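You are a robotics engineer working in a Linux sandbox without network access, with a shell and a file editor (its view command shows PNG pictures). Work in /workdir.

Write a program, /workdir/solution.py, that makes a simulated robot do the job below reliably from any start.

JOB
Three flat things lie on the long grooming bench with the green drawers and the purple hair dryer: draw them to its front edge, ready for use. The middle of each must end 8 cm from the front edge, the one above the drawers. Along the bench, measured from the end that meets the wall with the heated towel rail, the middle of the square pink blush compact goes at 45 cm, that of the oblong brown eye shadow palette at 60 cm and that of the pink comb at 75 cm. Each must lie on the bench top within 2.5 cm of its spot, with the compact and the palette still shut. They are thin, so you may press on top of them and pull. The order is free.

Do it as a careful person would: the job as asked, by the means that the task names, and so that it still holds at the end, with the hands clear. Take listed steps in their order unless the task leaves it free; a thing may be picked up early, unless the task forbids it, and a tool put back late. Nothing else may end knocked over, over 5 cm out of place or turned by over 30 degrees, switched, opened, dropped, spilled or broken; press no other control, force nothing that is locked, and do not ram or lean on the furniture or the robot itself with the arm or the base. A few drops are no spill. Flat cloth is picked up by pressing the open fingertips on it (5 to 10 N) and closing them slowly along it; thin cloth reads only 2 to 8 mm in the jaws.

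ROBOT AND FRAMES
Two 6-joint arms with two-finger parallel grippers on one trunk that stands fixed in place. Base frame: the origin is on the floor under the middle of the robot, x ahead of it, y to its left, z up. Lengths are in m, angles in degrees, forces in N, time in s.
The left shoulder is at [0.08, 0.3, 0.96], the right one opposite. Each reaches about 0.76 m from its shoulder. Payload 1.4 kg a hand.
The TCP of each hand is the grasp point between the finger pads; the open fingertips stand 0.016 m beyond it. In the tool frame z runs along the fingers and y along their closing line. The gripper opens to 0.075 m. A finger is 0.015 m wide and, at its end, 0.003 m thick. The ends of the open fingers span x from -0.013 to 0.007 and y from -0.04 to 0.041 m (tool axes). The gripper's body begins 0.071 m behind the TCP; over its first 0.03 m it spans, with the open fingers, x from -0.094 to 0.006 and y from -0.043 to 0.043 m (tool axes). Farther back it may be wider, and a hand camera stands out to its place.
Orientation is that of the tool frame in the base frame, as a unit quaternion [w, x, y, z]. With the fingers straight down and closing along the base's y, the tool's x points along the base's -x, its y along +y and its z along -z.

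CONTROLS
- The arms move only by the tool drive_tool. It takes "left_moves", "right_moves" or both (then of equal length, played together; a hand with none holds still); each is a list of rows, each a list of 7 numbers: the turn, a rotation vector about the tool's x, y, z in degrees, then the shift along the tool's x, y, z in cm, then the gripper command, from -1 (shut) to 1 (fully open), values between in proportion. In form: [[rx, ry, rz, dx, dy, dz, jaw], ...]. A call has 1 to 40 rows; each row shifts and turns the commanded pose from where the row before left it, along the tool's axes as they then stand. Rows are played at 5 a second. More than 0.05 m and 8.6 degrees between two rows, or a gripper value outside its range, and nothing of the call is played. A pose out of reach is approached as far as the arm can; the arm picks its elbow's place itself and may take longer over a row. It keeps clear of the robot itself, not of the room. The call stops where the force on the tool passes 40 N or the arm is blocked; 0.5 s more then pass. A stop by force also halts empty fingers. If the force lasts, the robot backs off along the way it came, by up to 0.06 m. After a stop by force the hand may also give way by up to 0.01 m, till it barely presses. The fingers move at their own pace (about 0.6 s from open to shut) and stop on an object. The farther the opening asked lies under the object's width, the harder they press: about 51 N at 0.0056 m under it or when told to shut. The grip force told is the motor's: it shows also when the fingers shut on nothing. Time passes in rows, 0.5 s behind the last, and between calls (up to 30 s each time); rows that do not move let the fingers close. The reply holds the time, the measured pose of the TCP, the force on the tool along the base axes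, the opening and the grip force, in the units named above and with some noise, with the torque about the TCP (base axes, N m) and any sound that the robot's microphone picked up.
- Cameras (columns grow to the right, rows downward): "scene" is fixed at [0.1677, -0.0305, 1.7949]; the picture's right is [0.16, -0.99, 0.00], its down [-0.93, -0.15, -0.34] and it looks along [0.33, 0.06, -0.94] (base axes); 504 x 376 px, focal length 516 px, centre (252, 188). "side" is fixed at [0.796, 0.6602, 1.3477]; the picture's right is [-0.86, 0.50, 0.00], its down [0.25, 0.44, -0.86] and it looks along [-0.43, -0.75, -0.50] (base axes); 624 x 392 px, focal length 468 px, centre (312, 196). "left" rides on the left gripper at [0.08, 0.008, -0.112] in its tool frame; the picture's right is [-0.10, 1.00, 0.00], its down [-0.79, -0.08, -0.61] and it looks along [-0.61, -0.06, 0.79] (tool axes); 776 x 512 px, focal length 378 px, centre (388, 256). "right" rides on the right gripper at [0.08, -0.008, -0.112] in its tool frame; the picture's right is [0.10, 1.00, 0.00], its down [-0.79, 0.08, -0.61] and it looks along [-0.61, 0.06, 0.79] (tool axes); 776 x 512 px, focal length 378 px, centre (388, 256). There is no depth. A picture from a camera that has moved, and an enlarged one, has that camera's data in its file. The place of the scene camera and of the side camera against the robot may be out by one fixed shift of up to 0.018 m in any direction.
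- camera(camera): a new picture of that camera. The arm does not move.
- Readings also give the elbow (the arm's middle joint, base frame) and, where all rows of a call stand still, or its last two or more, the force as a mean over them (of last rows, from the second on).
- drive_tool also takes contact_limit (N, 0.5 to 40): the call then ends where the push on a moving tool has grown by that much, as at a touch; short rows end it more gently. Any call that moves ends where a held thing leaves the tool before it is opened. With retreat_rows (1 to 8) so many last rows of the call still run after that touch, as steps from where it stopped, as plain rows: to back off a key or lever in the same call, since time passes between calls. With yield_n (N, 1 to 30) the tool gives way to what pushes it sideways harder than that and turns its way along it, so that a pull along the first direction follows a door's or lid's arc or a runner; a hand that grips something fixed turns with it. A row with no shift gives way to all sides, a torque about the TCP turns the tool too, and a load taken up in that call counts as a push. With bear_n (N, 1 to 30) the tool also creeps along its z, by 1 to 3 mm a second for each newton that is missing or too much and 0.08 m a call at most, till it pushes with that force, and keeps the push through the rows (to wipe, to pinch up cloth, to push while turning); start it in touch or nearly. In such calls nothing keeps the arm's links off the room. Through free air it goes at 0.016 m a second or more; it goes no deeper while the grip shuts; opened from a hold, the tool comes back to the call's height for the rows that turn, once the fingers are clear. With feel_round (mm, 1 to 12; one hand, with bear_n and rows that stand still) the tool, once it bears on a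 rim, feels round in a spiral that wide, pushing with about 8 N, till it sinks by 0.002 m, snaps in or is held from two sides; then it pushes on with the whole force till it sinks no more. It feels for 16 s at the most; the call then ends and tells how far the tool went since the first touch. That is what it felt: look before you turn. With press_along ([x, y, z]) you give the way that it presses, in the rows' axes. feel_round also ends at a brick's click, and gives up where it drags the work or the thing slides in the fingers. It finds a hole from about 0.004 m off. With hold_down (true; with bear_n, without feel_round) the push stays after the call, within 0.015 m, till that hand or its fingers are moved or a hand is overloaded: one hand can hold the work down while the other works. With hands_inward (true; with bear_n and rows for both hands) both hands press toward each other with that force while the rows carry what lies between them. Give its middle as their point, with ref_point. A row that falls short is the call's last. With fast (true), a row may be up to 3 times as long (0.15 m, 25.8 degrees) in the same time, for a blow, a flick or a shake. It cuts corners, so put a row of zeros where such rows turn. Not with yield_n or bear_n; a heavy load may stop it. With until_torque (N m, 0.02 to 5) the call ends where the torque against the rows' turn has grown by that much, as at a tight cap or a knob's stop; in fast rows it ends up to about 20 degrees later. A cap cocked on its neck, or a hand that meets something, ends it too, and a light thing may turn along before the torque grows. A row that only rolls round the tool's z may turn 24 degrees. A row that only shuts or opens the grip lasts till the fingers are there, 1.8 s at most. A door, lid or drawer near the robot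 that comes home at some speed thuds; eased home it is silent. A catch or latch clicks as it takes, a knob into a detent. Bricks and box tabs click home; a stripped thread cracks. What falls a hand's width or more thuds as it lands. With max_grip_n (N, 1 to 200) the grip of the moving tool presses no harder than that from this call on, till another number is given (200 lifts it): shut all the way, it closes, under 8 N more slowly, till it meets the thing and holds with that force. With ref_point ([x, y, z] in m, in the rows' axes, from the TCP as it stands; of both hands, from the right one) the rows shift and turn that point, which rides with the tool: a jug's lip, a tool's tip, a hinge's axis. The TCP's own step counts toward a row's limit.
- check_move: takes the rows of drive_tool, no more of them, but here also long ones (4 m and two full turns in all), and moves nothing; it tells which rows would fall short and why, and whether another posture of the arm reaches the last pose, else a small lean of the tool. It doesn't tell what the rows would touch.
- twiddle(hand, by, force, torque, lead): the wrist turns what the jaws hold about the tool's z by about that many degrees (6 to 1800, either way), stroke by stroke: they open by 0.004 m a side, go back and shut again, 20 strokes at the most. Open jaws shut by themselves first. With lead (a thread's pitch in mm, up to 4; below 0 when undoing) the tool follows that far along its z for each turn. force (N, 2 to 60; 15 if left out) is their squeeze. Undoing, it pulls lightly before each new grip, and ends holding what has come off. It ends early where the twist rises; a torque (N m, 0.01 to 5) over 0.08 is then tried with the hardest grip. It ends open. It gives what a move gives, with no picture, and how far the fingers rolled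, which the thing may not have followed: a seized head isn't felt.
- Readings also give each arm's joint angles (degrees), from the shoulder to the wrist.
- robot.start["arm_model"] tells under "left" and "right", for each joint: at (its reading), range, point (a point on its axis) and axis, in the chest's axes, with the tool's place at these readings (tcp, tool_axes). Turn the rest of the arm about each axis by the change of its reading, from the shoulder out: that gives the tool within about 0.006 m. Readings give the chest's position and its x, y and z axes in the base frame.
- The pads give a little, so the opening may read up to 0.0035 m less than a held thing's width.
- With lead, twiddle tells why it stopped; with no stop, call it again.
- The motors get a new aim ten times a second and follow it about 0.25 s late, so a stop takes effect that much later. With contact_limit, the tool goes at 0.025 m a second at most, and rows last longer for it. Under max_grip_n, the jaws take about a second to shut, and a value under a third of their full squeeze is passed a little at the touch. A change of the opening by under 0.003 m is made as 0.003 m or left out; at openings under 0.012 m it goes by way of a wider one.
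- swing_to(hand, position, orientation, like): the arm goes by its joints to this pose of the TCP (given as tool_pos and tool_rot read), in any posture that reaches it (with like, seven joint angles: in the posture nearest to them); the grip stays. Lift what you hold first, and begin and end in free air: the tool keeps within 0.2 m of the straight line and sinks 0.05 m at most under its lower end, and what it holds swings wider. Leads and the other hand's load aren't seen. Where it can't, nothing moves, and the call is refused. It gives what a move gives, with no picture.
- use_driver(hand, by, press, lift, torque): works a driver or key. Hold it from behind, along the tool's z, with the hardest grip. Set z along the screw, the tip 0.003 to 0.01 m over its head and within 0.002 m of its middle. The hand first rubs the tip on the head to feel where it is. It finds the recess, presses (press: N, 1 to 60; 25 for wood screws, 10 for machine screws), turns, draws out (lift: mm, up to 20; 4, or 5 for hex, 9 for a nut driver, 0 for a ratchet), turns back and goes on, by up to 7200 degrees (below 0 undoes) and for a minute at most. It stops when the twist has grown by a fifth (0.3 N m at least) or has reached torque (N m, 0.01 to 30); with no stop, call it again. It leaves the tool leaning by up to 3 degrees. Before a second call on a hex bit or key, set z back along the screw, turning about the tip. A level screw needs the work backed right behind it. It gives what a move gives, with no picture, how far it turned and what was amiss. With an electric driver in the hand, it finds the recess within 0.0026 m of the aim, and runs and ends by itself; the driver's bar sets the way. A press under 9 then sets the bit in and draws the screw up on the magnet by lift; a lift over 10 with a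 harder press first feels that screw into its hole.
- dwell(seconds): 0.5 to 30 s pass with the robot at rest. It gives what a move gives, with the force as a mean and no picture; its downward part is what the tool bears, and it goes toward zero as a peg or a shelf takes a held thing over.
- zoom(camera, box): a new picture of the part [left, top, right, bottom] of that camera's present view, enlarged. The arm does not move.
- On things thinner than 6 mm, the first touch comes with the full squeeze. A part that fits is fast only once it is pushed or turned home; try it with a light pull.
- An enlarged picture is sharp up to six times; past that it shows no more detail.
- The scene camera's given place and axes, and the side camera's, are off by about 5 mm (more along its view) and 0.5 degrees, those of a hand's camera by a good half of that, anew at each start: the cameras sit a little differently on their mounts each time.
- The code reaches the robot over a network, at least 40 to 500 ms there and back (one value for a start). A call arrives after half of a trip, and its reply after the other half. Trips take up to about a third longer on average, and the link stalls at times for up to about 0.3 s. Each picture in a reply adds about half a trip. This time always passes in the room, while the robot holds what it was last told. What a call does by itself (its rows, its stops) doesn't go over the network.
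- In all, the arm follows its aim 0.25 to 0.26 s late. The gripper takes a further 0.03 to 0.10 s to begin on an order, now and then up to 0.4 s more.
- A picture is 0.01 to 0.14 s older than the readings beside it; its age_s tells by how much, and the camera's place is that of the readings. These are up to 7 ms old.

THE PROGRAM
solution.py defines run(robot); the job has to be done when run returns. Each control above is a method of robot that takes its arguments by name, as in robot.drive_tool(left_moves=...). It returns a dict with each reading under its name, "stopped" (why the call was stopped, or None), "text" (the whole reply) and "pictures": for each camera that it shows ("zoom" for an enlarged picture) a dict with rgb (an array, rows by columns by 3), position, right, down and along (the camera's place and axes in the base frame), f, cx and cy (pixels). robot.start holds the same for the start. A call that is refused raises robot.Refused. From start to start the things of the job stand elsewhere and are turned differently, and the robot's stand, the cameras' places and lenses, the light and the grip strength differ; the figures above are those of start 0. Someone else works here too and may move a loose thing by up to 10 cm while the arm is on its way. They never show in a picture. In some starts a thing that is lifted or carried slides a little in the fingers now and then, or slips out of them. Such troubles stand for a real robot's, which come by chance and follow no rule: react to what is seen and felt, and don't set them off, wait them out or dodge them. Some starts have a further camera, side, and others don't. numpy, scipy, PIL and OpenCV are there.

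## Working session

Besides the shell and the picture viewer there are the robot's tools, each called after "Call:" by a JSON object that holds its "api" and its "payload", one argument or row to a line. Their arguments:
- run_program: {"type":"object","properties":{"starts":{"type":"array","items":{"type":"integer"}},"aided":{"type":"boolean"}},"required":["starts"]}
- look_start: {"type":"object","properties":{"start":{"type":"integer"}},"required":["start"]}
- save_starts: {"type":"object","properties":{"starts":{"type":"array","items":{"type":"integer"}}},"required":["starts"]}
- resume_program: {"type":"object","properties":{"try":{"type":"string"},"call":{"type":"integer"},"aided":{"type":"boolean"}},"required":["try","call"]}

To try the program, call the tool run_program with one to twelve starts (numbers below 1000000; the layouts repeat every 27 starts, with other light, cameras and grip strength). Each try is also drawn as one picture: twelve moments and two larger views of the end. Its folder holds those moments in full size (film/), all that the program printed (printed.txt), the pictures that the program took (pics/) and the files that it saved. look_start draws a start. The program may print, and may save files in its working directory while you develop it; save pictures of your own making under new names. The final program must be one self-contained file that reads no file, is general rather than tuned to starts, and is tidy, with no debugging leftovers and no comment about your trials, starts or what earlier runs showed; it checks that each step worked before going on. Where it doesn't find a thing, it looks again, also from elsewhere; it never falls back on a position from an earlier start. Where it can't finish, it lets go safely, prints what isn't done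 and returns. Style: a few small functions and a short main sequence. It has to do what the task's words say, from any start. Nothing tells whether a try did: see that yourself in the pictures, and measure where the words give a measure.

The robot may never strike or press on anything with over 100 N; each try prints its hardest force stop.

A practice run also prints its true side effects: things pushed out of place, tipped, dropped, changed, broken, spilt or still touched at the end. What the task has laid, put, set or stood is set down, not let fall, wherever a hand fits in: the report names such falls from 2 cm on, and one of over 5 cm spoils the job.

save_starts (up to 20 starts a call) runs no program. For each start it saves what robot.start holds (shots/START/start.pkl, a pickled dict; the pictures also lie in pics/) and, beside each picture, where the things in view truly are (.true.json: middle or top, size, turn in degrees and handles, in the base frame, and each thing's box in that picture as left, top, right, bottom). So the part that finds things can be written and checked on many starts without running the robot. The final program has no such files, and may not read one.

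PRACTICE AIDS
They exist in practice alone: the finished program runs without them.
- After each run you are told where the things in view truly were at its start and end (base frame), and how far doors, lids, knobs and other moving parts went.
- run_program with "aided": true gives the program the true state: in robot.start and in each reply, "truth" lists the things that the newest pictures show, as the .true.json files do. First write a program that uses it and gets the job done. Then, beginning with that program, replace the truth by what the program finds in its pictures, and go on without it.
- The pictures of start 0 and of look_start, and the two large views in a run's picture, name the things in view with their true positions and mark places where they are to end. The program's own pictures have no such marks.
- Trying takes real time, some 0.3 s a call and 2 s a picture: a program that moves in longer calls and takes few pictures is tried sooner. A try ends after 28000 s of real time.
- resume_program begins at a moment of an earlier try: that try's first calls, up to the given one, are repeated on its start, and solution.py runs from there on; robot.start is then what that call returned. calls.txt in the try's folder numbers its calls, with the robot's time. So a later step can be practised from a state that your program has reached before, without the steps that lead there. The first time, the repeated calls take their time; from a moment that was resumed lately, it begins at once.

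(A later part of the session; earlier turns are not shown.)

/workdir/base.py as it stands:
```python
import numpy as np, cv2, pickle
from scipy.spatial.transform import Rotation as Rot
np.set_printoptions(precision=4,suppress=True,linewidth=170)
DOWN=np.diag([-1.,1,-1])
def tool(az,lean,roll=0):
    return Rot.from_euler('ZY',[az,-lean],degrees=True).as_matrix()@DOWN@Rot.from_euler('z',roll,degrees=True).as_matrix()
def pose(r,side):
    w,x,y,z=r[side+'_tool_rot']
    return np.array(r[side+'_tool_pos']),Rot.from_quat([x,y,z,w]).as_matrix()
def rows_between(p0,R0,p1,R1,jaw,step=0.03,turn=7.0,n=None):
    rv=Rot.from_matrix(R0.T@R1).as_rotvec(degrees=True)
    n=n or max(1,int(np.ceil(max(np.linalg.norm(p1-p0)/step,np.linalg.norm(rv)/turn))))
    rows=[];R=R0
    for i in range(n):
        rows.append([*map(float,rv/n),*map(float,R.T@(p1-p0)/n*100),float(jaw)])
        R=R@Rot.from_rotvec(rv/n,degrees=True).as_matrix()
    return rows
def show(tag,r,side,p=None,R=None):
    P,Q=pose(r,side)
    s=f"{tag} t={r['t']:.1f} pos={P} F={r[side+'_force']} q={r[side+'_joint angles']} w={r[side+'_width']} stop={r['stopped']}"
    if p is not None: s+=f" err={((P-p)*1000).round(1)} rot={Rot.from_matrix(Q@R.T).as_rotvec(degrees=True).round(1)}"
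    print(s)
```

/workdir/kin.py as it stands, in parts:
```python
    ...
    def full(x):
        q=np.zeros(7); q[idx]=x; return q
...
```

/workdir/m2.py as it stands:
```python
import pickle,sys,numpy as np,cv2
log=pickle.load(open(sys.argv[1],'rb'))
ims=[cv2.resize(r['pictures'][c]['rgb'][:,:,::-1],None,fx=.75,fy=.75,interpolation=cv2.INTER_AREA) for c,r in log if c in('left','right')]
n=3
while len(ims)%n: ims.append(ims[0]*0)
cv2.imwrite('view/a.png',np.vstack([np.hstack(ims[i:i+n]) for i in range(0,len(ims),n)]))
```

View /workdir/view/a.png

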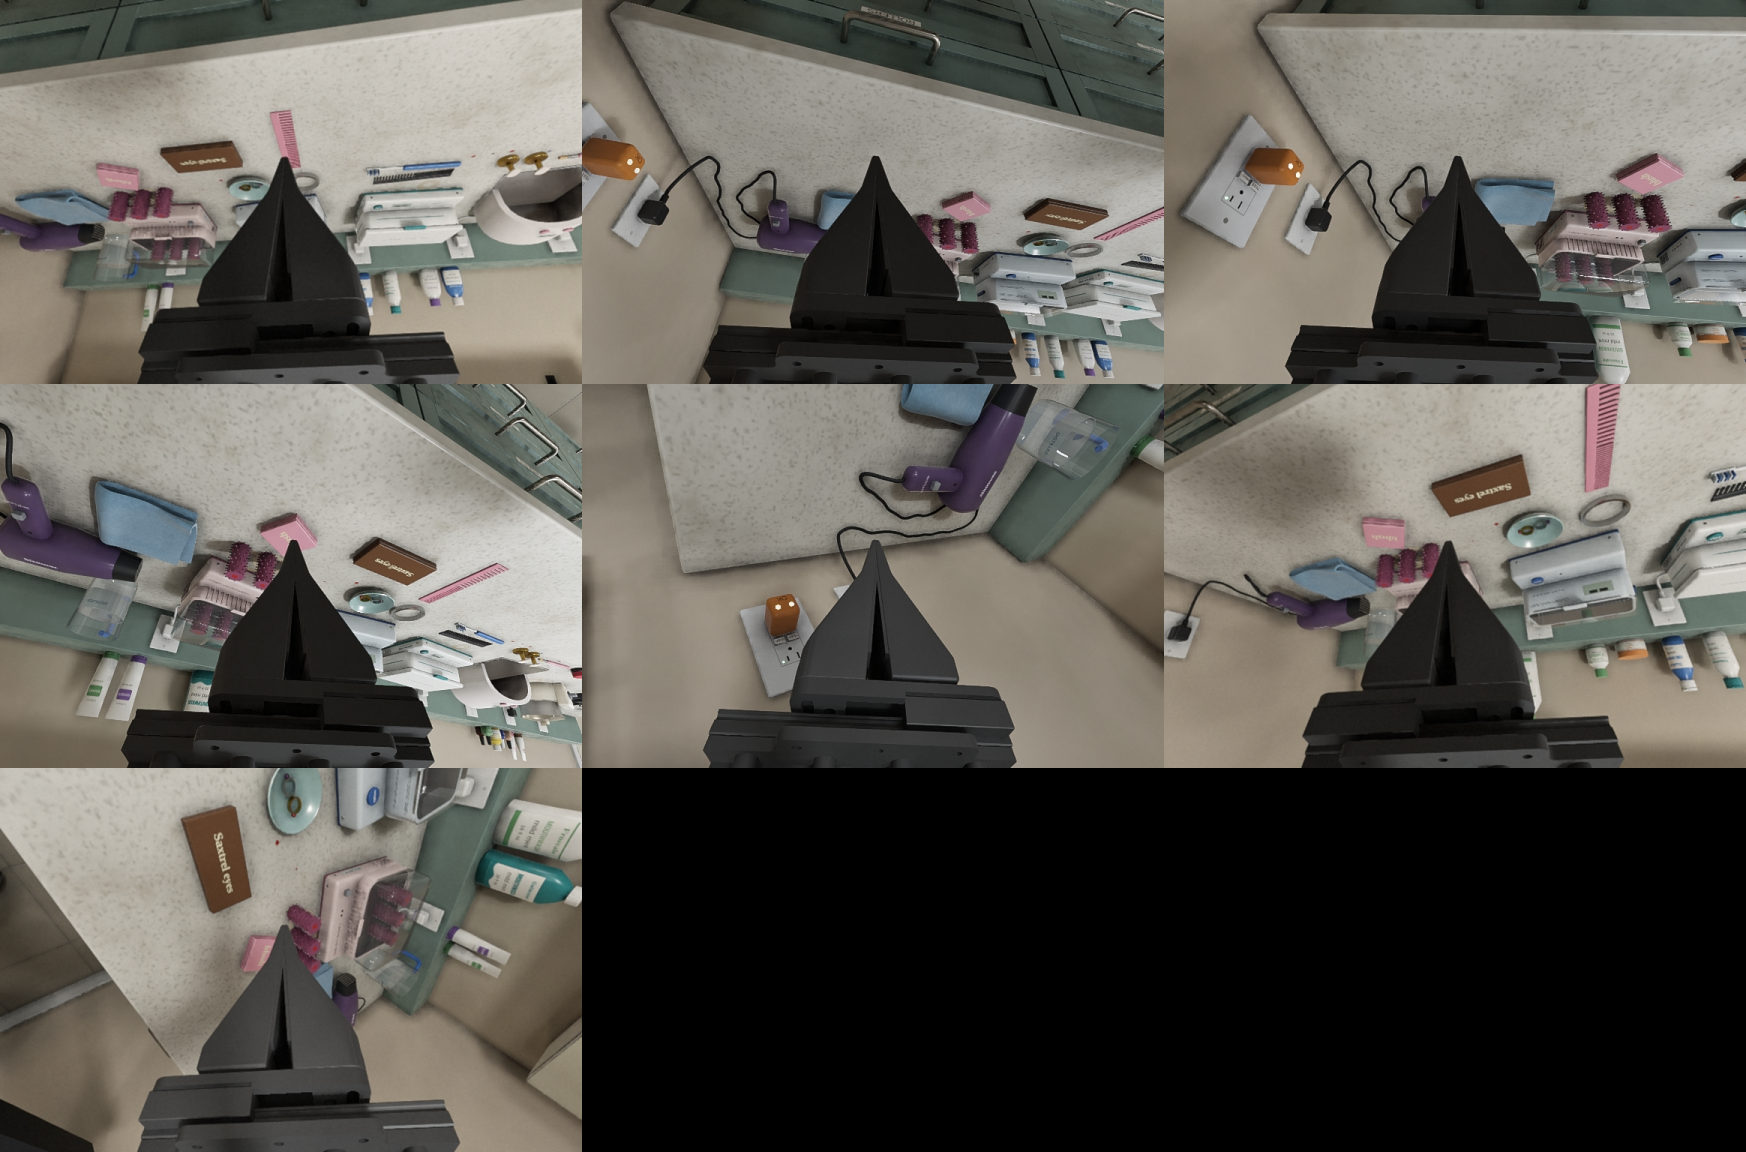

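```bash
cd /workdir; cat > reg1.py <<'E'
import pickle,sys,numpy as np,cv2,time
from scipy.spatial.transform import Rotation as Rot
from scipy.optimize import least_squares
np.set_printoptions(precision=4,suppress=True,linewidth=170)
log=pickle.load(open(sys.argv[1],'rb'))
RES=0.001; X0,X1,Y0,Y1=0.25,0.85,-0.8,0.6; Z=0.88
def axes(c): return np.array([c['right'],c['down'],c['along']])
def proj(c,P):
    d=(P-c['position'])@axes(c).T; return d[...,:2]/np.maximum(d[...,2:],1e-3)*c['f']+[c['cx'],c['cy']]
def ground(c,uv,z=Z):
    r=np.c_[(uv-[c['cx'],c['cy']])/c['f'],np.ones(len(uv))]@axes(c); return c['position']+r*((z-c['position'][2])/r[:,2])[:,None]
gx,gy=np.meshgrid(np.arange(X1,X0,-RES),np.arange(Y1,Y0,-RES),indexing='ij'); G=np.dstack([gx,gy,gx*0+Z])
def ortho(c):
    uv=(proj(c,G)-0.5).astype(np.float32); return cv2.remap(c['rgb'],uv[...,0],uv[...,1],cv2.INTER_LINEAR)
zs=[r['pictures']['zoom'] for c,r in log if c=='zoom']
big=dict(zs[0]); big['rgb']=np.vstack([np.hstack([zs[0]['rgb'],zs[1]['rgb']]),np.hstack([zs[2]['rgb'],zs[3]['rgb']])])
print([(z['cx'],z['cy']) for z in zs])
hs=[r['pictures'][c] for c,r in log if c in('left','right')]
O=[ortho(c) for c in [big,hs[0],hs[1],hs[4]]]
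cv2.imwrite('view/a.png',cv2.resize(np.vstack(O)[...,::-1],None,fx=.7,fy=.7,interpolation=cv2.INTER_AREA))
def hp(o):
    g=cv2.cvtColor(o,cv2.COLOR_RGB2GRAY).astype(np.float32)+4
    g=np.log(g); return np.clip(128+900*(cv2.GaussianBlur(g,(0,0),1.2)-cv2.GaussianBlur(g,(0,0),6)),0,255).astype(np.uint8)
sift=cv2.SIFT_create()
def feats(c):
    k,d=sift.detectAndCompute(hp(ortho(c)),None); p=np.array([q.pt for q in k]); return np.c_[X1-p[:,1]*RES,Y1-p[:,0]*RES,np.full(len(p),Z)],d
def moved(c,x):
    A=axes(c)@Rot.from_rotvec(x[3:]).as_matrix().T; return dict(c,position=c['position']+x[:3],right=A[0],down=A[1],along=A[2])
Pr,dr=feats(big)
for h in hs:
    t=time.time(); P,d=feats(h)
    m=[a for a,b in cv2.BFMatcher().knnMatch(d,dr,2) if a.distance<0.8*b.distance]
    a=P[[i.queryIdx for i in m]]; b=Pr[[i.trainIdx for i in m]]; ok=np.linalg.norm(a-b,axis=1)<0.12; a,b=a[ok],b[ok]
    if len(a)<6: print('few'); continue
    H,inl=cv2.findHomography(a[:,:2],b[:,:2],cv2.RANSAC,0.002); inl=inl.ravel()>0
    uv=proj(h,a[inl]); r=least_squares(lambda x:(proj(moved(h,x),b[inl])-uv).ravel(),np.zeros(6),loss='soft_l1')
    print(len(P),len(a),inl.sum(),r.x[:3]*1000,np.degrees(r.x[3:]),r.fun.std().round(2),round(time.time()-t,1))
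E
python3 reg1.py runs/003_start0/log.pkl
```

```text
[(504.0, 376.0), (0.0, 376.0), (504.0, 0.0), (0.0, 0.0)]
2755 158 144 [ 8.1484  3.5008 -5.9437] [-0.7424 -4.7248 -2.1023] 0.33 0.3
4135 654 639 [ 13.9248 -18.9289   4.8462] [-3.465   1.6007  7.302 ] 0.21 0.4
3122 640 618 [ 11.3111 -19.2206   5.3827] [-2.8925  2.4542  7.5757] 0.24 0.3
3780 701 656 [ 20.4929 -15.4052   3.8794] [-4.4971  0.6161  7.2741] 0.24 0.4
1480 92 90 [  1.3188  -3.6687 -10.1285] [-4.4653  2.1176  6.5098] 0.22 0.2
3121 335 287 [10.1324 -1.9885 -5.0519] [-2.1934 -3.7466 -1.9824] 0.37 0.3
2959 227 196 [ 8.8798 -8.8999  4.3787] [-1.2803 -4.0565 -2.1179] 0.33 0.3
```

View /workdir/view/a.png

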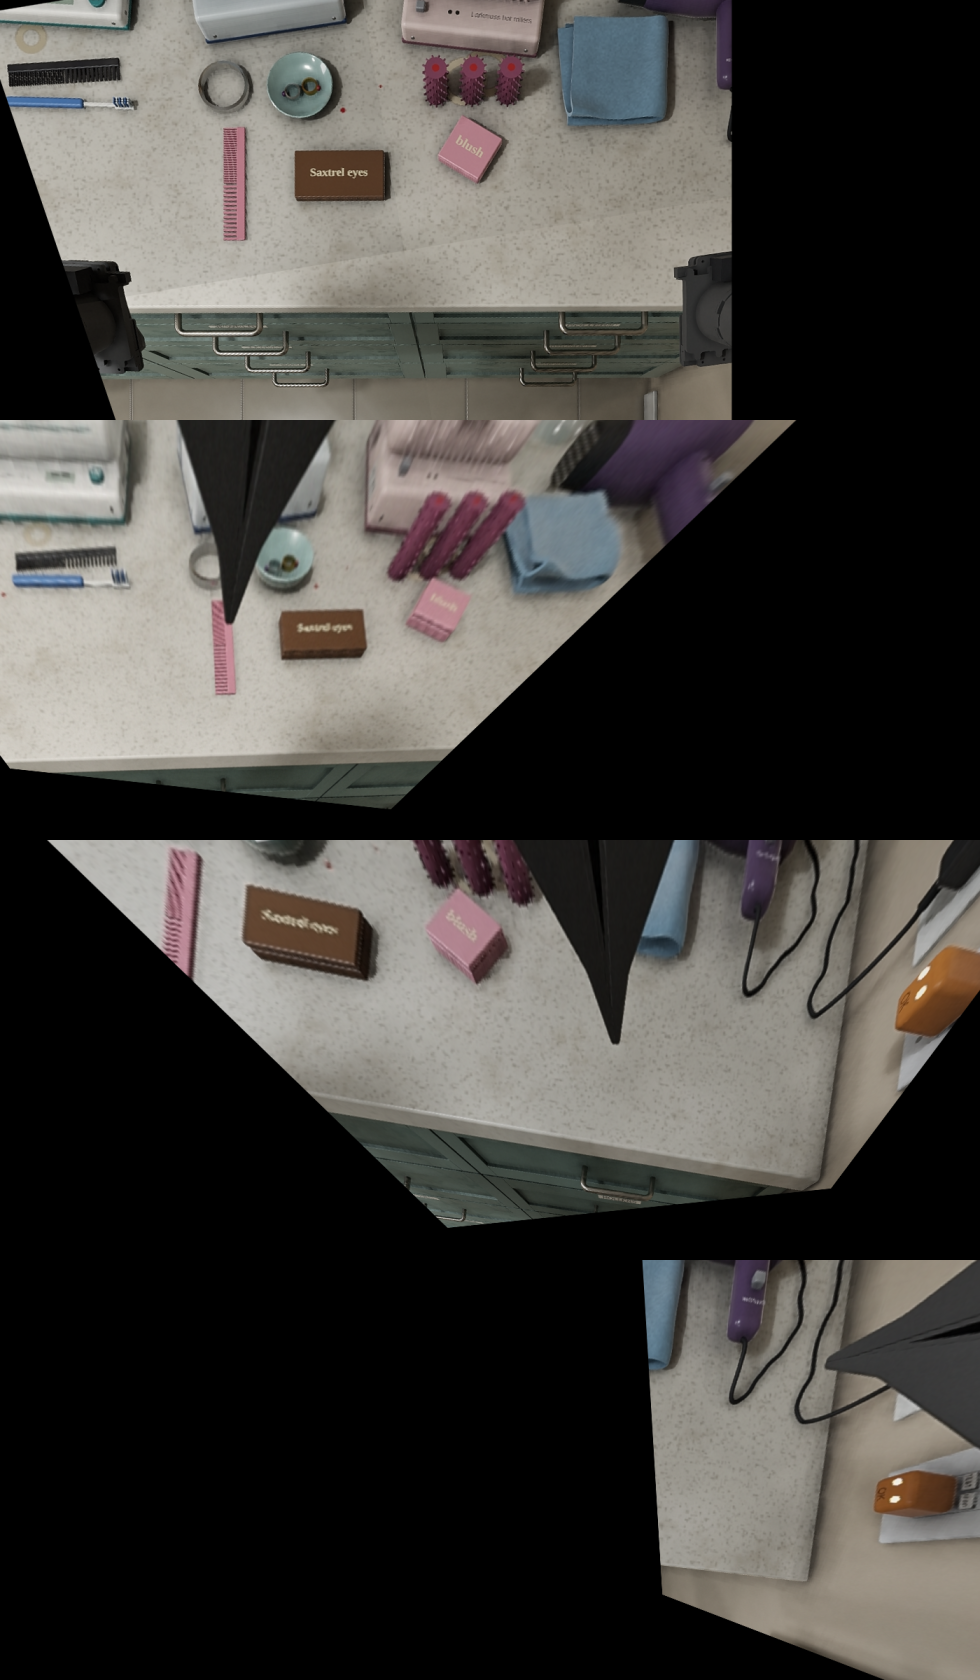

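```bash
cd /workdir; cat base.py > solution.py; cat >> solution.py <<'E'
def run(robot):
    cmd={s:pose(robot.start,s) for s in('left','right')}
    log=[]
    def go(s,p,R,jaw=-1,step=0.03,n=None,quiet=False,**k):
        p=np.array(p,float)
        r=robot.drive_tool(**{s+'_moves':rows_between(*cmd[s],p,R,jaw,step=step,n=n)},**k); cmd[s]=(p,R)
        if not quiet: show(s,r,s,p,R)
        if k: print('   ',[l for l in r['text'].split('\n') if not l.startswith(('left_','right_','chest','t:'))])
        return r
    def snap(c):
        r=robot.camera(camera=c); log.append((c,r)); return r
    def where(n):
        t=[t for t in robot.camera(camera='side')['truth'] if t['name']==n]
        if t: print('   ',n,t[0]['centre'],t[0]['yaw'],t[0]['tilt'])
    T={t['name']:t for t in robot.start['truth']}
    for s,y in (('left',.3),('right',-.3)):
        go(s,cmd[s][0]+[0,0,0.1],cmd[s][1],1,quiet=True)
        go(s,[0.30,y,1.1],tool(0,22),quiet=True); snap(s)
    for b in [[0,0,252,188],[252,0,504,188],[0,188,252,376],[252,188,504,376]]:
        r=robot.zoom(camera='scene',box=b); log.append(('zoom',r))
    for n,s,y,top,gy,lean,N in [('blush compact','right',-.3,0.897,-0.132,40,5),('brown eye shadow palette','left',.3,0.895,0.018,38,3),('pink comb','left',.3,0.884,0.168,30,5)]:
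        c=np.array([*T[n]['centre'][:2],top]); az=np.degrees(np.arctan2(c[1]-y,c[0]-0.06)); R=tool(az,lean); off=-R@[0.005,0,0.016]
        go(s,c+off+[0,0,0.08],R); snap(s)
        go(s,c+off+[0,0,0.025],R); snap(s)
        dn=list(map(float,R.T@[0,0,-1]))
        r=go(s,cmd[s][0],R,n=15,bear_n=N,press_along=dn); snap(s); where(n)
        r=go(s,cmd[s][0],R,n=3); 
        d=np.array([0.48-c[0],gy-c[1],0])
        r=go(s,cmd[s][0]+d,R,step=0.008,bear_n=N,press_along=dn); snap(s); where(n)
        r=go(s,cmd[s][0]+[0,0,0.08],R,step=0.015); where(n)
        P,Q=pose(r,s); cmd[s]=(P,R)
        go(s,[0.30,y,1.1],tool(0,22),quiet=True)
    pickle.dump(log,open('log.pkl','wb'))
E
```

```text
(no output)
```

Call:
{"api": "run_program", "payload": {
  "starts": [0],
  "aided": true
}}

```text
start 0: the program ran to its end; ended at 65 s after 52 calls; force stops 0; side effects: none; picture: runs/004_start0/film.png
truly, at the start (base frame, m): blush compact middle [0.618, -0.067, 0.885], turned -121.0 degrees; brown eye shadow palette middle [0.583, 0.116, 0.884], turned -90.0 degrees; pink comb middle [0.575, 0.267, 0.882], turned -180.0 degrees; clips drawer middle [0.595, -0.281, 0.752], slid to 0.0 (shut 0.0, open 0.39); combs drawer middle [0.595, 0.328, 0.752], slid to 0.0 (shut 0.0, open 0.39); brown eye shadow palette lid middle [0.583, 0.116, 0.892], turned to -0.0 degrees (shut 0.0, open 125.0); outlet tester middle [0.49, -0.561, 0.999], turned -180.0 degrees; blush compact lid middle [0.618, -0.067, 0.894], turned to -0.0 degrees (shut 0.0, open 125.0); silver bangle middle [0.71, 0.28, 0.885], turned 180.0 degrees; rollers drawer middle [0.594, -0.281, 0.589], slid to 0.0 (shut 0.0, open 0.39); silver ring with a purple stone middle [0.701, 0.184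, 0.887], turned -170.0 degrees; jewelry drawer middle [0.594, 0.328, 0.589], slid to 0.0 (shut 0.0, open 0.39); blue washcloth middle [0.726, -0.266, 0.892], its own corners [[0.796, -0.201, 0.883], [0.787, -0.195, 0.888], [0.781, -0.189, 0.894], [0.794, -0.211, 0.899]], 28% lying open; ring dish middle [0.705, 0.17, 0.89], turned -180.0 degrees; hair dryer plug middle [0.62, -0.571, 0.992], turned -180.0 degrees; gold ring with a red stone middle [0.709, 0.156, 0.887], turned -10.0 degrees
truly, at the end (base frame, m): blush compact middle [0.588, -0.079, 0.885], turned -122.0 degrees; brown eye shadow palette middle [0.581, 0.097, 0.884], turned -87.0 degrees; pink comb middle [0.5, 0.172, 0.882], turned -177.0 degrees; outlet tester middle [0.49, -0.561, 0.999], turned -180.0 degrees; bench outlet reset button middle [0.482, -0.583, 1.021], slid to -0.0 (shut 0.0, open 0.003); bench outlet test button middle [0.499, -0.583, 1.021], slid to -0.0 (shut 0.0, open 0.003); brown eye shadow palette lid middle [0.581, 0.097, 0.892], turned to -0.0 degrees (shut 0.0, open 125.0); blush compact lid middle [0.588, -0.079, 0.894], turned to -0.0 degrees (shut 0.0, open 125.0); hair dryer plug middle [0.62, -0.571, 0.992], turned -180.0 degrees
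truly, parts that move: clips drawer slides from 0 (shut) to 390 (open) mm: 0 at the start, 0 to 0 on the way, 0 at the end; combs drawer slides from 0 (shut) to 390 (open) mm: 0 at the start, 0 to 0 on the way, 0 at the end; brown eye shadow palette lid turns from 0 (shut) to 125 (open) degrees: -0 at the start, -0 to -0 on the way, -0 at the end; blush compact lid turns from 0 (shut) to 125 (open) degrees: -0 at the start, -0 to -0 on the way, -0 at the end; rollers drawer slides from 0 (shut) to 390 (open) mm: 0 at the start, 0 to 0 on the way, 0 at the end; jewelry drawer slides from 0 (shut) to 390 (open) mm: 0 at the start, 0 to 0 on the way, 0 at the end; hair dryer switch slides from 0 (shut) to 22 (open) mm: 0 at the start, 0 to 0 on the way, 0 at the end; bench outlet test button slides from 0 (shut) to 3 (open) mm: -0 at the start, -0 to -0 on the way, -0 at the end
0.5736 0.1223 0.9911] F=[-10.3, 4.6, -4.4] q=[19.1, 38.8, 0.0, 54.9, 49.2, 90.2, 0.5] w=0.0 stop=None err=[-3.8  4.3  0.4] rot=[0.1 0.9 0.8]
left t=31.4 pos=[0.5796 0.1195 0.9431] F=[3.0, -0.8, 1.9] q=[19.2, 38.0, 0.0, 68.0, 35.5, 90.2, 0.5] w=0.0 stop=None err=[2.2 1.5 7.4] rot=[-0.4 -0.5  0.8]
left t=35.3 pos=[0.5814 0.1187 0.8999] F=[3.2, 0.1, 1.8] q=[19.2, 39.4, 0.0, 75.7, 25.8, 90.2, 0.5] w=0.0 stop=None err=[  4.    0.7 -35.8] rot=[-0.5 -0.9  0.6]
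    ["left joints allow a turn about the tool's z of: [120.0, -120.0]"]
    brown eye shadow palette [0.584, 0.116, 0.884] -90.0 0
left t=36.9 pos=[0.5814 0.1187 0.8998] F=[0.5, 0.4, 3.3] q=[19.2, 39.4, 0.0, 75.7, 25.8, 90.2, 0.5] w=0.0 stop=None err=[  4.    0.7 -35.9] rot=[-0.5 -0.9  0.6]
left t=41.1 pos=[0.5137 0.0359 0.8846] F=[6.8, 1.3, 4.6] q=[34.1, 32.1, 0.0, 94.3, 10.3, 105.3, 11.8] w=0.0 stop=None err=[ 39.3  15.9 -51.1] rot=[ 0.5 -7.9  4.3]
    ["left joints allow a turn about the tool's z of: [130.0, -100.0]"]
    brown eye shadow palette [0.581, 0.103, 0.884] -90.0 0
left t=43.3 pos=[0.476 0.024 0.927] F=[-0.8, 0.7, -3.8] q=[35.9, 28.5, 0.0, 85.7, 30.1, 100.5, 13.1] w=0.0 stop=None err=[  1.6   4.  -88.7] rot=[0.9 0.7 0.2]
    brown eye shadow palette [0.581, 0.103, 0.884] -90.0 0
left t=49.4 pos=[0.5651 0.2665 0.9919] F=[-11.8, 1.5, -5.4] q=[3.9, 37.8, 0.0, 53.5, 59.6, 90.4, 0.6] w=0.0 stop=None err=[-6.2 -0.7 11.5] rot=[0.1 0.9 0.6]
left t=50.6 pos=[0.5722 0.2651 0.9395] F=[6.2, 0.3, 1.8] q=[4.0, 36.7, 0.0, 67.6, 45.3, 90.5, 0.7] w=0.0 stop=None err=[ 0.9 -2.1 14.1] rot=[ 0.1 -0.3  0.5]
left t=54.4 pos=[0.5721 0.2646 0.8961] F=[1.3, 0.7, 2.3] q=[4.0, 37.5, 0.0, 76.3, 35.7, 90.4, 0.6] w=0.0 stop=None err=[  0.8  -2.6 -29.3] rot=[ 0.  -0.5  0.4]
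    ["left joints allow a turn about the tool's z of: [120.0, -120.0]"]
    pink comb [0.575, 0.267, 0.882] -180.0 0
left t=56.0 pos=[0.572  0.2645 0.8961] F=[-0.2, -0.2, 1.5] q=[4.0, 37.5, 0.0, 76.3, 35.7, 90.4, 0.6] w=0.0 stop=None err=[  0.7  -2.7 -29.3] rot=[ 0.  -0.5  0.4]
left t=60.3 pos=[0.5114 0.1677 0.8883] F=[2.0, 2.2, 5.0] q=[18.7, 23.5, 0.0, 103.3, 15.6, 100.2, 13.3] w=0.0 stop=None err=[ 35.1  -0.5 -37.1] rot=[-0.7 -8.9  1.6]
    ["left joints allow a turn about the tool's z of: [130.0, -100.0]"]
    pink comb [0.523, 0.173, 0.882] -177.0 0
left t=62.5 pos=[0.4753 0.1679 0.9279] F=[-0.9, 0.7, -2.5] q=[19.4, 20.5, 0.0, 94.1, 37.2, 98.3, 13.8] w=0.0 stop=None err=[ -1.   -0.3 -77.5] rot=[0.7 0.8 0.2]
    pink comb [0.5, 0.172, 0.882] -177.0 0
```

```bash
cd /workdir; head -16 runs/004_start0/printed.txt | cut -c1-220; python3 m2.py runs/004_start0/log.pkl; python3 - <<'E'
import cv2
im=cv2.imread('/workdir/view/a.png'); cv2.imwrite('/workdir/view/a.png',cv2.resize(im,None,fx=.8,fy=.8,interpolation=cv2.INTER_AREA))
E
```

```text
right t=10.4 pos=[ 0.6095 -0.0731  0.993 ] F=[-1.0, -1.4, -1.2] q=[22.5, 59.9, 0.0, 17.3, 62.9, 90.4, 0.7] w=0.0 stop=None err=[-2.5 -3.6  0.5] rot=[ 0.1  0.1 -1. ]
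right t=11.7 pos=[ 0.6064 -0.0754  0.9268] F=[14.1, 5.8, 3.3] q=[22.4, 51.3, 0.0, 48.4, 42.3, 90.4, 0.6] w=0.0 stop=None err=[ -5.6  -5.9 -10.7] rot=[-0.6  1.9 -1. ]
right t=15.5 pos=[ 0.6149 -0.0706  0.9186] F=[6.5, 2.9, 3.6] q=[22.5, 49.1, 0.0, 56.3, 32.5, 90.4, 0.6] w=0.0 stop=None err=[  2.9  -1.1 -18.9] rot=[ 0.9 -2.  -0.9]
    ["right joints allow a turn about the tool's z of: [120.0, -120.0]"]
    blush compact [0.626, -0.063, 0.885] -121.0 0
right t=17.3 pos=[ 0.6148 -0.0706  0.9186] F=[6.4, 2.1, 4.7] q=[22.5, 49.0, 0.0, 56.3, 32.5, 90.4, 0.6] w=0.0 stop=None err=[  2.8  -1.1 -18.9] rot=[ 0.9 -2.  -0.9]
right t=21.9 pos=[ 0.5004 -0.1221  0.9002] F=[6.5, 4.2, 2.9] q=[21.9, 17.9, 0.0, 114.0, -0.6, 89.7, -0.2] w=0.0 stop=None err=[ 26.4  12.4 -37.3] rot=[ 3.3 -8.  -0.4]
    ["right joints allow a turn about the tool's z of: [120.0, -120.0]"]
    blush compact [0.588, -0.079, 0.885] -122.0 0
right t=24.2 pos=[ 0.4674 -0.1357  0.9401] F=[-4.0, -1.2, -2.9] q=[21.9, 12.8, 0.0, 105.4, 23.0, 89.7, -0.2] w=0.0 stop=None err=[ -6.6  -1.2 -77.4] rot=[-0.3  1.  -0.4]
    blush compact [0.588, -0.079, 0.885] -122.0 0
left t=30.0 pos=[0.5736 0.1223 0.9911] F=[-10.3, 4.6, -4.4] q=[19.1, 38.8, 0.0, 54.9, 49.2, 90.2, 0.5] w=0.0 stop=None err=[-3.8  4.3  0.4] rot=[0.1 0.9 0.8]
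left t=31.4 pos=[0.5796 0.1195 0.9431] F=[3.0, -0.8, 1.9] q=[19.2, 38.0, 0.0, 68.0, 35.5, 90.2, 0.5] w=0.0 stop=None err=[2.2 1.5 7.4] rot=[-0.4 -0.5  0.8]
left t=35.3 pos=[0.5814 0.1187 0.8999] F=[3.2, 0.1, 1.8] q=[19.2, 39.4, 0.0, 75.7, 25.8, 90.2, 0.5] w=0.0 stop=None err=[  4.    0.7 -35.8] rot=[-0.5 -0.9  0.6]
    ["left joints allow a turn about the tool's z of: [120.0, -120.0]"]
    brown eye shadow palette [0.584, 0.116, 0.884] -90.0 0
```

View /workdir/view/a.png

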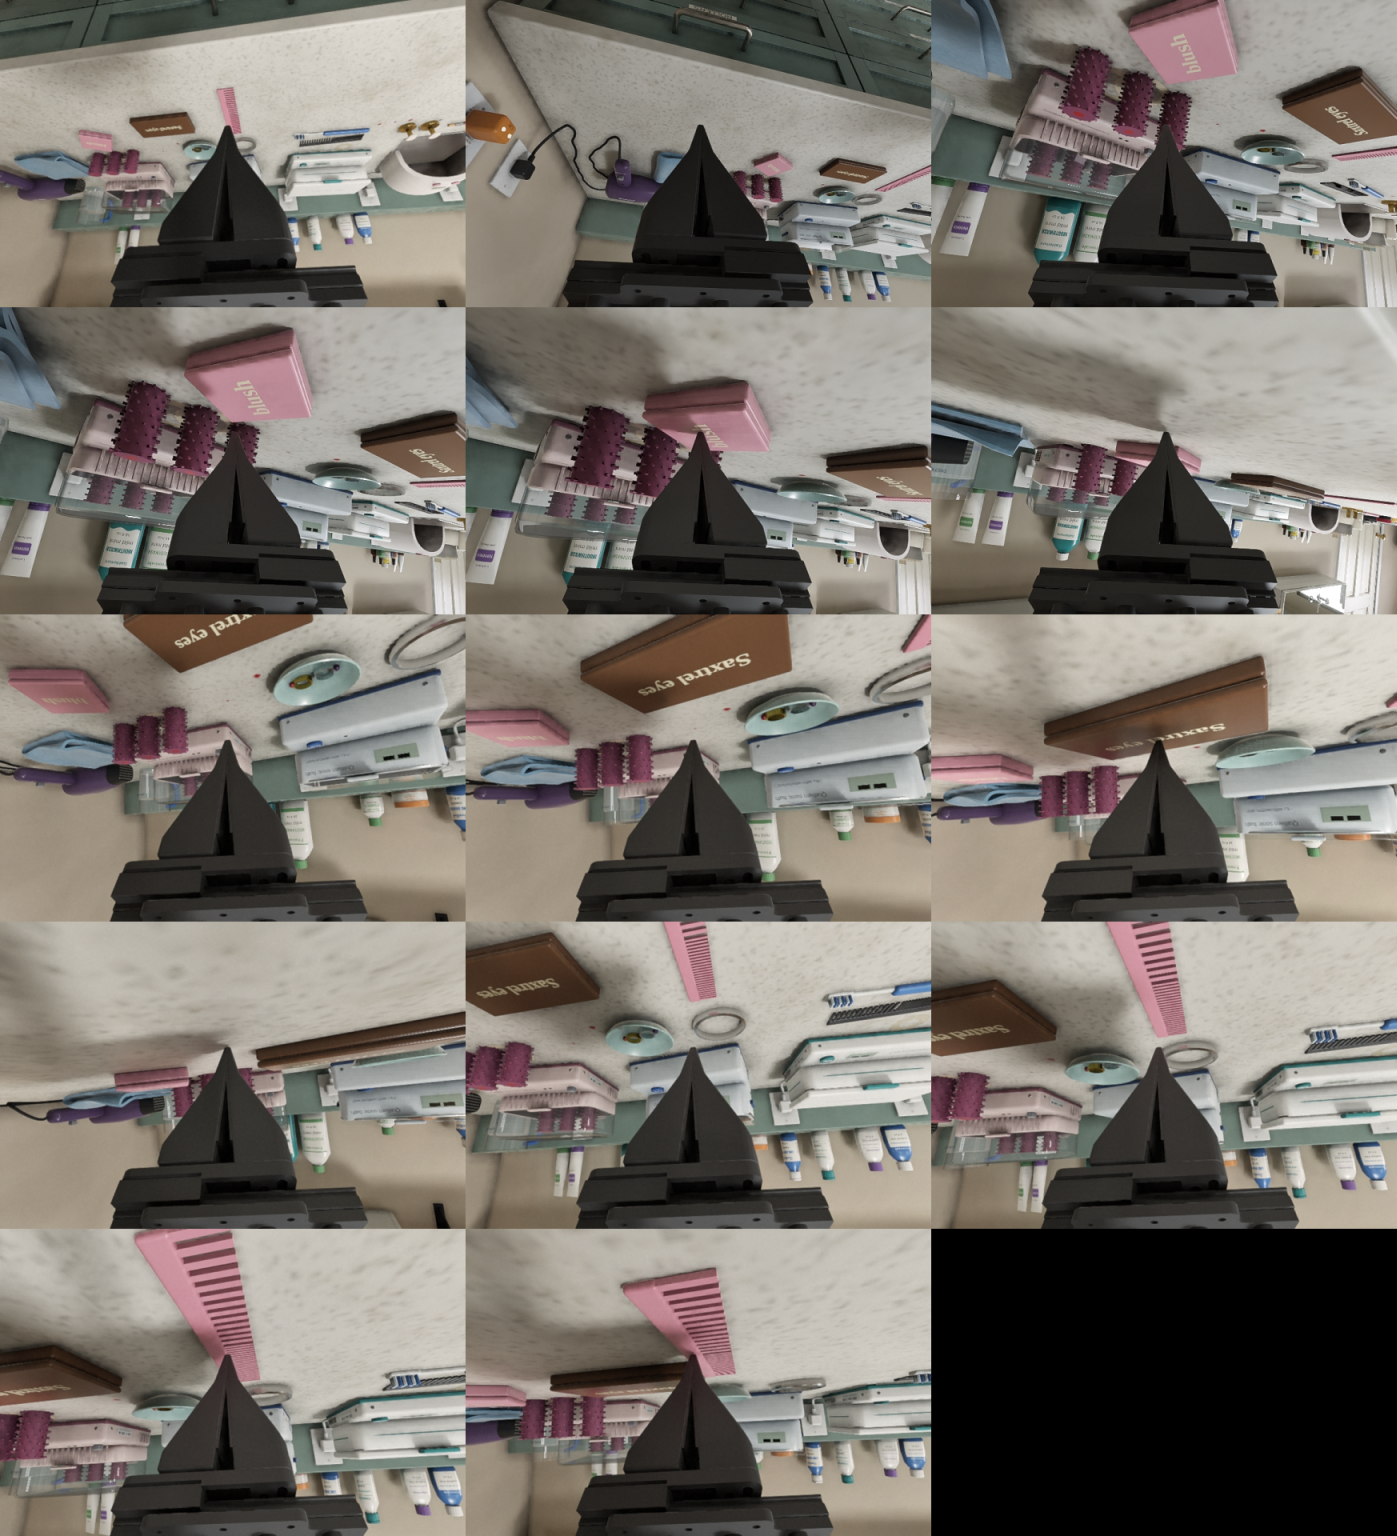

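```bash
cd /workdir; cat base.py > solution.py; cat >> solution.py <<'E'
def run(robot):
    cmd={s:pose(robot.start,s) for s in('left','right')}
    def go(s,p,R,jaw=-1,step=0.03,n=None,**k):
        p=np.array(p,float)
        r=robot.drive_tool(**{s+'_moves':rows_between(*cmd[s],p,R,jaw,step=step,n=n)},**k); cmd[s]=(p,R)
        return r
    def where(n):
        t=[t for t in robot.camera(camera='side')['truth'] if t['name']==n]
        return np.array(t[0]['centre']),t[0]['yaw']
    for s,y in (('left',.3),('right',-.3)):
        go(s,cmd[s][0]+[0,0,0.1],cmd[s][1],1)
        go(s,[0.30,y,1.1],tool(0,22))
    s='left';y=.3;n='brown eye shadow palette';top=0.895
    for jaw,lean,depth,d in [(-1,32,0.03,[-.03,0,0]),(-1,32,0.06,[-.04,0,0]),(-1,25,0.06,[-.04,0,0]),(-1,15,0.03,[0,.04,0]),(-1,15,0.05,[0,-.04,0]),(-1,15,0.03,[.03,0,0]),(-.3,20,0.03,[-.03,0,0]),(-.3,20,0.05,[-.03,0,0])]:
        c,yaw=where(n); c[2]=top; az=np.degrees(np.arctan2(c[1]-y,c[0]-0.06)); R=tool(az,lean); off=-R@[0.005,0,0.016]
        go(s,c+off+[0,0,0.05],R,jaw)
        r=go(s,c+off+[0,0,-depth],R,jaw,step=0.008); p0,_=pose(r,s); c0,_=where(n)
        print('jaw',jaw,'lean',lean,'depth',depth,d,'press moved',((c0-c)*1000)[:2].round(),'F',r['left_force'],'err',((p0-c-off)*1000).round())
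        for k in range(2):
            r=go(s,cmd[s][0]+np.array(d)/2*(1.5 if k==0 else 1),R,jaw,step=0.005); p1,Q=pose(r,s); c1,yaw1=where(n)
            print('    tip',((p1-p0)*1000).round(),'thing',((c1-c0)*1000)[:2].round(),yaw1-yaw,'F',r['left_force'],'bend',Rot.from_matrix(Q@R.T).as_rotvec(degrees=True).round(1))
        go(s,p1+[0,0,0.0],R,jaw,step=0.01); go(s,p1+[0,0,0.05],R,jaw,step=0.02)
        print('    released',((where(n)[0]-c1)*1000).round())
E
sed -i 's/^def run/def run/' solution.py
```

```text
(no output)
```

Call:
{"api": "run_program", "payload": {
  "starts": [0],
  "aided": true
}}

```text
start 0: the program ran to its end; ended at 98 s after 92 calls; force stops 0; side effects: none; picture: runs/005_start0/film.png
truly, at the start (base frame, m): blush compact middle [0.618, -0.067, 0.885], turned -121.0 degrees; brown eye shadow palette middle [0.583, 0.116, 0.884], turned -90.0 degrees; pink comb middle [0.575, 0.267, 0.882], turned -180.0 degrees; clips drawer middle [0.595, -0.281, 0.752], slid to 0.0 (shut 0.0, open 0.39); combs drawer middle [0.595, 0.328, 0.752], slid to 0.0 (shut 0.0, open 0.39); brown eye shadow palette lid middle [0.583, 0.116, 0.892], turned to -0.0 degrees (shut 0.0, open 125.0); outlet tester middle [0.49, -0.561, 0.999], turned -180.0 degrees; blush compact lid middle [0.618, -0.067, 0.894], turned to -0.0 degrees (shut 0.0, open 125.0); silver bangle middle [0.71, 0.28, 0.885], turned 180.0 degrees; rollers drawer middle [0.594, -0.281, 0.589], slid to 0.0 (shut 0.0, open 0.39); silver ring with a purple stone middle [0.701, 0.184, 0.887], turned -170.0 degrees; jewelry drawer middle [0.594, 0.328, 0.589], slid to 0.0 (shut 0.0, open 0.39); blue washcloth middle [0.726, -0.266, 0.892], its own corners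 [[0.796, -0.201, 0.883], [0.787, -0.195, 0.888], [0.781, -0.189, 0.894], [0.794, -0.211, 0.899]], 28% lying open; ring dish middle [0.705, 0.17, 0.89], turned -180.0 degrees; hair dryer plug middle [0.62, -0.571, 0.992], turned -180.0 degrees; gold ring with a red stone middle [0.709, 0.156, 0.887], turned -10.0 degrees
truly, at the end (base frame, m): blush compact middle [0.618, -0.067, 0.885], turned -121.0 degrees; brown eye shadow palette middle [0.664, 0.107, 0.884], turned -68.0 degrees; pink comb middle [0.575, 0.267, 0.882], turned -180.0 degrees; brown eye shadow palette lid middle [0.664, 0.107, 0.892], turned to -0.0 degrees (shut 0.0, open 125.0); silver ring with a purple stone middle [0.713, 0.188, 0.887], turned -163.0 degrees; ring dish middle [0.719, 0.175, 0.89], turned -173.0 degrees; gold ring with a red stone middle [0.724, 0.161, 0.887], turned -3.0 degrees; blush compact lid middle [0.618, -0.067, 0.894], turned to -0.0 degrees (shut 0.0, open 125.0); hot roller middle [0.7, -0.02, 0.91], turned -180.0 degrees; silver bangle middle [0.71, 0.28, 0.885], turned 180.0 degrees; hot roller middle [0.7, -0.07, 0.91], turned -180.0 degrees; combs drawer middle [0.595, 0.328, 0.752], slid to 0.0 (shut 0.0, open 0.39); hot roller set switch middle [0.793, 0.0, 0.925], slid to 0.0 (shut 0.0, open 0.014); ultrasonic cleaner start button middle [0.818, 0.154, 0.935], slid to -0.0 (shut 0.0, open 0.003); hot roller middle [0.7, -0.12, 0.91], turned -180.0 degrees; outlet tester middle [0.49, -0.561, 0.999], turned -180.0 degrees
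truly, parts that move: clips drawer slides from 0 (shut) to 390 (open) mm: 0 at the start, 0 to 0 on the way, 0 at the end; combs drawer slides from 0 (shut) to 390 (open) mm: 0 at the start, 0 to 0 on the way, 0 at the end; brown eye shadow palette lid turns from 0 (shut) to 125 (open) degrees: -0 at the start, -0 to -0 on the way, -0 at the end; blush compact lid turns from 0 (shut) to 125 (open) degrees: -0 at the start, -0 to -0 on the way, -0 at the end; rollers drawer slides from 0 (shut) to 390 (open) mm: 0 at the start, 0 to 0 on the way, 0 at the end; jewelry drawer slides from 0 (shut) to 390 (open) mm: 0 at the start, 0 to 0 on the way, 0 at the end; hair dryer switch slides from 0 (shut) to 22 (open) mm: 0 at the start, 0 to 0 on the way, 0 at the end; ultrasonic cleaner start button slides from 0 (shut) to 3 (open) mm: -0 at the start, -0 to -0 on the way, -0 at the end
jaw -1 lean 32 depth 0.03 [-0.03, 0, 0] press moved [ 7. -3.] F [2.6, 0.4, 4.8] err [ 10.  -1. -10.]
    tip [-12.  -2.  -1.] thing [-11.  -2.] -4.0 F [6.7, -1.3, 4.3] bend [-1.5 -5.   0.1]
    tip [-27.  -3.  -1.] thing [-25.  -3.] 3.0 F [7.3, -1.4, 3.7] bend [-1.8 -5.   0. ]
    released [-4.  1.  0.]
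jaw -1 lean 32 depth 0.06 [-0.04, 0, 0] press moved [ 27. -10.] F [0.5, -0.9, 9.4] err [ 27.  -9. -13.]
    tip [-18.  -5.  -1.] thing [1. 0.] 4.0 F [6.9, -2.3, 7.1] bend [ -4.5 -10.5  -0.2]
    tip [-46.  -1. -14.] thing [1. 0.] 4.0 F [5.6, -1.6, 5.0] bend [-3.3 -7.8 -0.1]
    released [0. 0. 0.]
jaw -1 lean 25 depth 0.06 [-0.04, 0, 0] press moved [ 32. -13.] F [5.1, -2.4, 11.6] err [ 19. -14. -12.]
    tip [-9. -1. -2.] thing [-6.  1.] 1.0 F [5.9, -0.6, 7.8] bend [ -5.3 -14.8   0.3]
    tip [-28.  -1.  -3.] thing [-23.   1.] 1.0 F [6.5, -0.6, 8.7] bend [ -5.3 -14.8   0.5]
    released [-4.  1.  0.]
jaw -1 lean 15 depth 0.03 [0, 0.04, 0] press moved [ 24. -10.] F [-11.8, 4.1, 5.4] err [  0. -12.  -9.]
    tip [ 8. 10. -2.] thing [9. 7.] 1.0 F [4.9, -4.4, 8.0] bend [ -9.  -17.   -0.3]
    tip [12. 29. -2.] thing [14. 25.] 2.0 F [5.0, -5.2, 6.2] bend [ -9.1 -18.1  -0.5]
    released [-12.   4.   0.]
jaw -1 lean 15 depth 0.05 [0, -0.04, 0] press moved [0. 0.] F [-20.0, 8.1, 15.0] err [-48.   1. -21.]
    tip [ -2.  -6. -13.] thing [0. 0.] 0.0 F [-0.5, 4.2, 18.0] bend [ 2.1 -5.3 -0.7]
    tip [  8. -14.   6.] thing [ 3. -1.] 2.0 F [-8.2, 7.7, 18.9] bend [ 1.7 -9.4 -0.2]
    released [1. 0. 0.]
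jaw -1 lean 15 depth 0.03 [0.03, 0, 0] press moved [27. -3.] F [-5.0, 1.2, 5.7] err [-13.  -6. -15.]
    tip [ -9.   5. -41.] thing [13.  2.] 14.0 F [0.9, -1.4, 0.6] bend [-3.3 -8.2 -1.6]
    tip [11. -2.  1.] thing [13.  2.] 14.0 F [-5.1, 0.2, 7.1] bend [ -5.9 -15.5  -1.7]
    released [0. 0. 0.]
jaw -0.3 lean 20 depth 0.03 [-0.03, 0, 0] press moved [0. 0.] F [3.3, -0.2, 11.8] err [-55.   2. -23.]
    tip [-3. -2. -2.] thing [0. 0.] 0.0 F [4.6, 0.5, 9.1] bend [ -5.3 -14.7  -1.8]
    tip [-4. -2. -3.] thing [0. 0.] 0.0 F [6.4, -0.7, 6.4] bend [ -5.8 -17.4  -1.3]
    released [0. 0. 0.]
jaw -0.3 lean 20 depth 0.05 [-0.03, 0, 0] press moved [0. 0.] F [-2.9, 1.5, 14.8] err [-55.   1. -24.]
    tip [-3. -2. -2.] thing [0. 0.] 0.0 F [-1.5, 1.5, 14.1] bend [ -5.5 -14.7  -1.8]
    tip [-4. -2. -3.] thing [0. 0.] 0.0 F [4.3, 0.7, 10.8] bend [ -6.  -17.4  -1.4]
    released [0. 0. 0.]
```

```bash
cd /workdir; cat base.py > solution.py; cat >> solution.py <<'E'
TIP=np.array([0.005,0,0.016])
def run(robot):
    cmd={s:pose(robot.start,s) for s in('left','right')}
    def go(s,p,R,jaw=-1,step=0.03,n=None,**k):
        p=np.array(p,float)
        if 'bear_n' in k: k['press_along']=list(map(float,cmd[s][1].T@[0,0,-1]))
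        r=robot.drive_tool(**{s+'_moves':rows_between(*cmd[s],p,R,jaw,step=step,n=n)},**k); cmd[s]=(p,R)
        return r
    def where(n):
        t=[t for t in robot.camera(camera='side')['truth'] if t['name']==n]
        return np.array(t[0]['centre']),t[0]['yaw']
    def tip(r,s):
        p,R=pose(r,s); return p+R@TIP,np.degrees(np.arccos(-R[2,2]))
    for s,y in (('left',.3),('right',-.3)):
        go(s,cmd[s][0]+[0,0,0.1],cmd[s][1],1)
        go(s,[0.30,y,1.1],tool(0,22))
    s='left';y=.3;n='brown eye shadow palette';top=0.895
    for roll,N,leans in [(0,4,[30,26,22,18,18,22,26,30,34,38,42]),(0,2,[22,22,22,22]),(-90,4,[10,10,15,20,25,30,35]),(-45,4,[15,15,20,25,30,35,40])]:
        c,yaw=where(n); c[2]=top; az=np.degrees(np.arctan2(c[1]-y,c[0]-0.06)); R=tool(az,leans[0],roll)
        r=go(s,c-R@TIP+[0,0,0.06],R); cmd[s]=(pose(r,s)[0],R)
        go(s,c-R@TIP+[0,0,0.02],R)
        r=go(s,cmd[s][0],R,n=15,bear_n=N); p0,l=tip(r,s); c0,_=where(n)
        print('roll',roll,'N',N,'press moved',((c0-c)*1000)[:2].round(),'F',r['left_force'],'err',((p0-c)*1000).round(),round(l))
        for k,lean in enumerate(leans):
            d=np.array([-0.035,0,0]) if (roll,N)==(0,4) and k<3 else np.array([0,0.05*(1 if c0[1]<0.12 else -1),0])
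            R2=tool(az,lean,roll)
            r=go(s,cmd[s][0]+cmd[s][1]@TIP+d-R2@TIP,R2,step=0.006,bear_n=N); p1,l=tip(r,s); c1,yaw1=where(n)
            print('   lean',lean,round(l),'tip',((p1-p0)*1000).round(),'thing',((c1-c0)*1000)[:2].round(),'off',((p1-c1)*1000).round(),yaw1-yaw,'F',r['left_force'])
            p0,c0=p1,c1
            if np.abs(p1-c1)[:2].max()>0.04: break
        r=go(s,cmd[s][0]+[0,0,0.10],cmd[s][1],step=0.02); cmd[s]=(pose(r,s)[0],cmd[s][1])
        print('    released',((where(n)[0]-c1)*1000).round(),c1)
E
```

```text
(no output)
```

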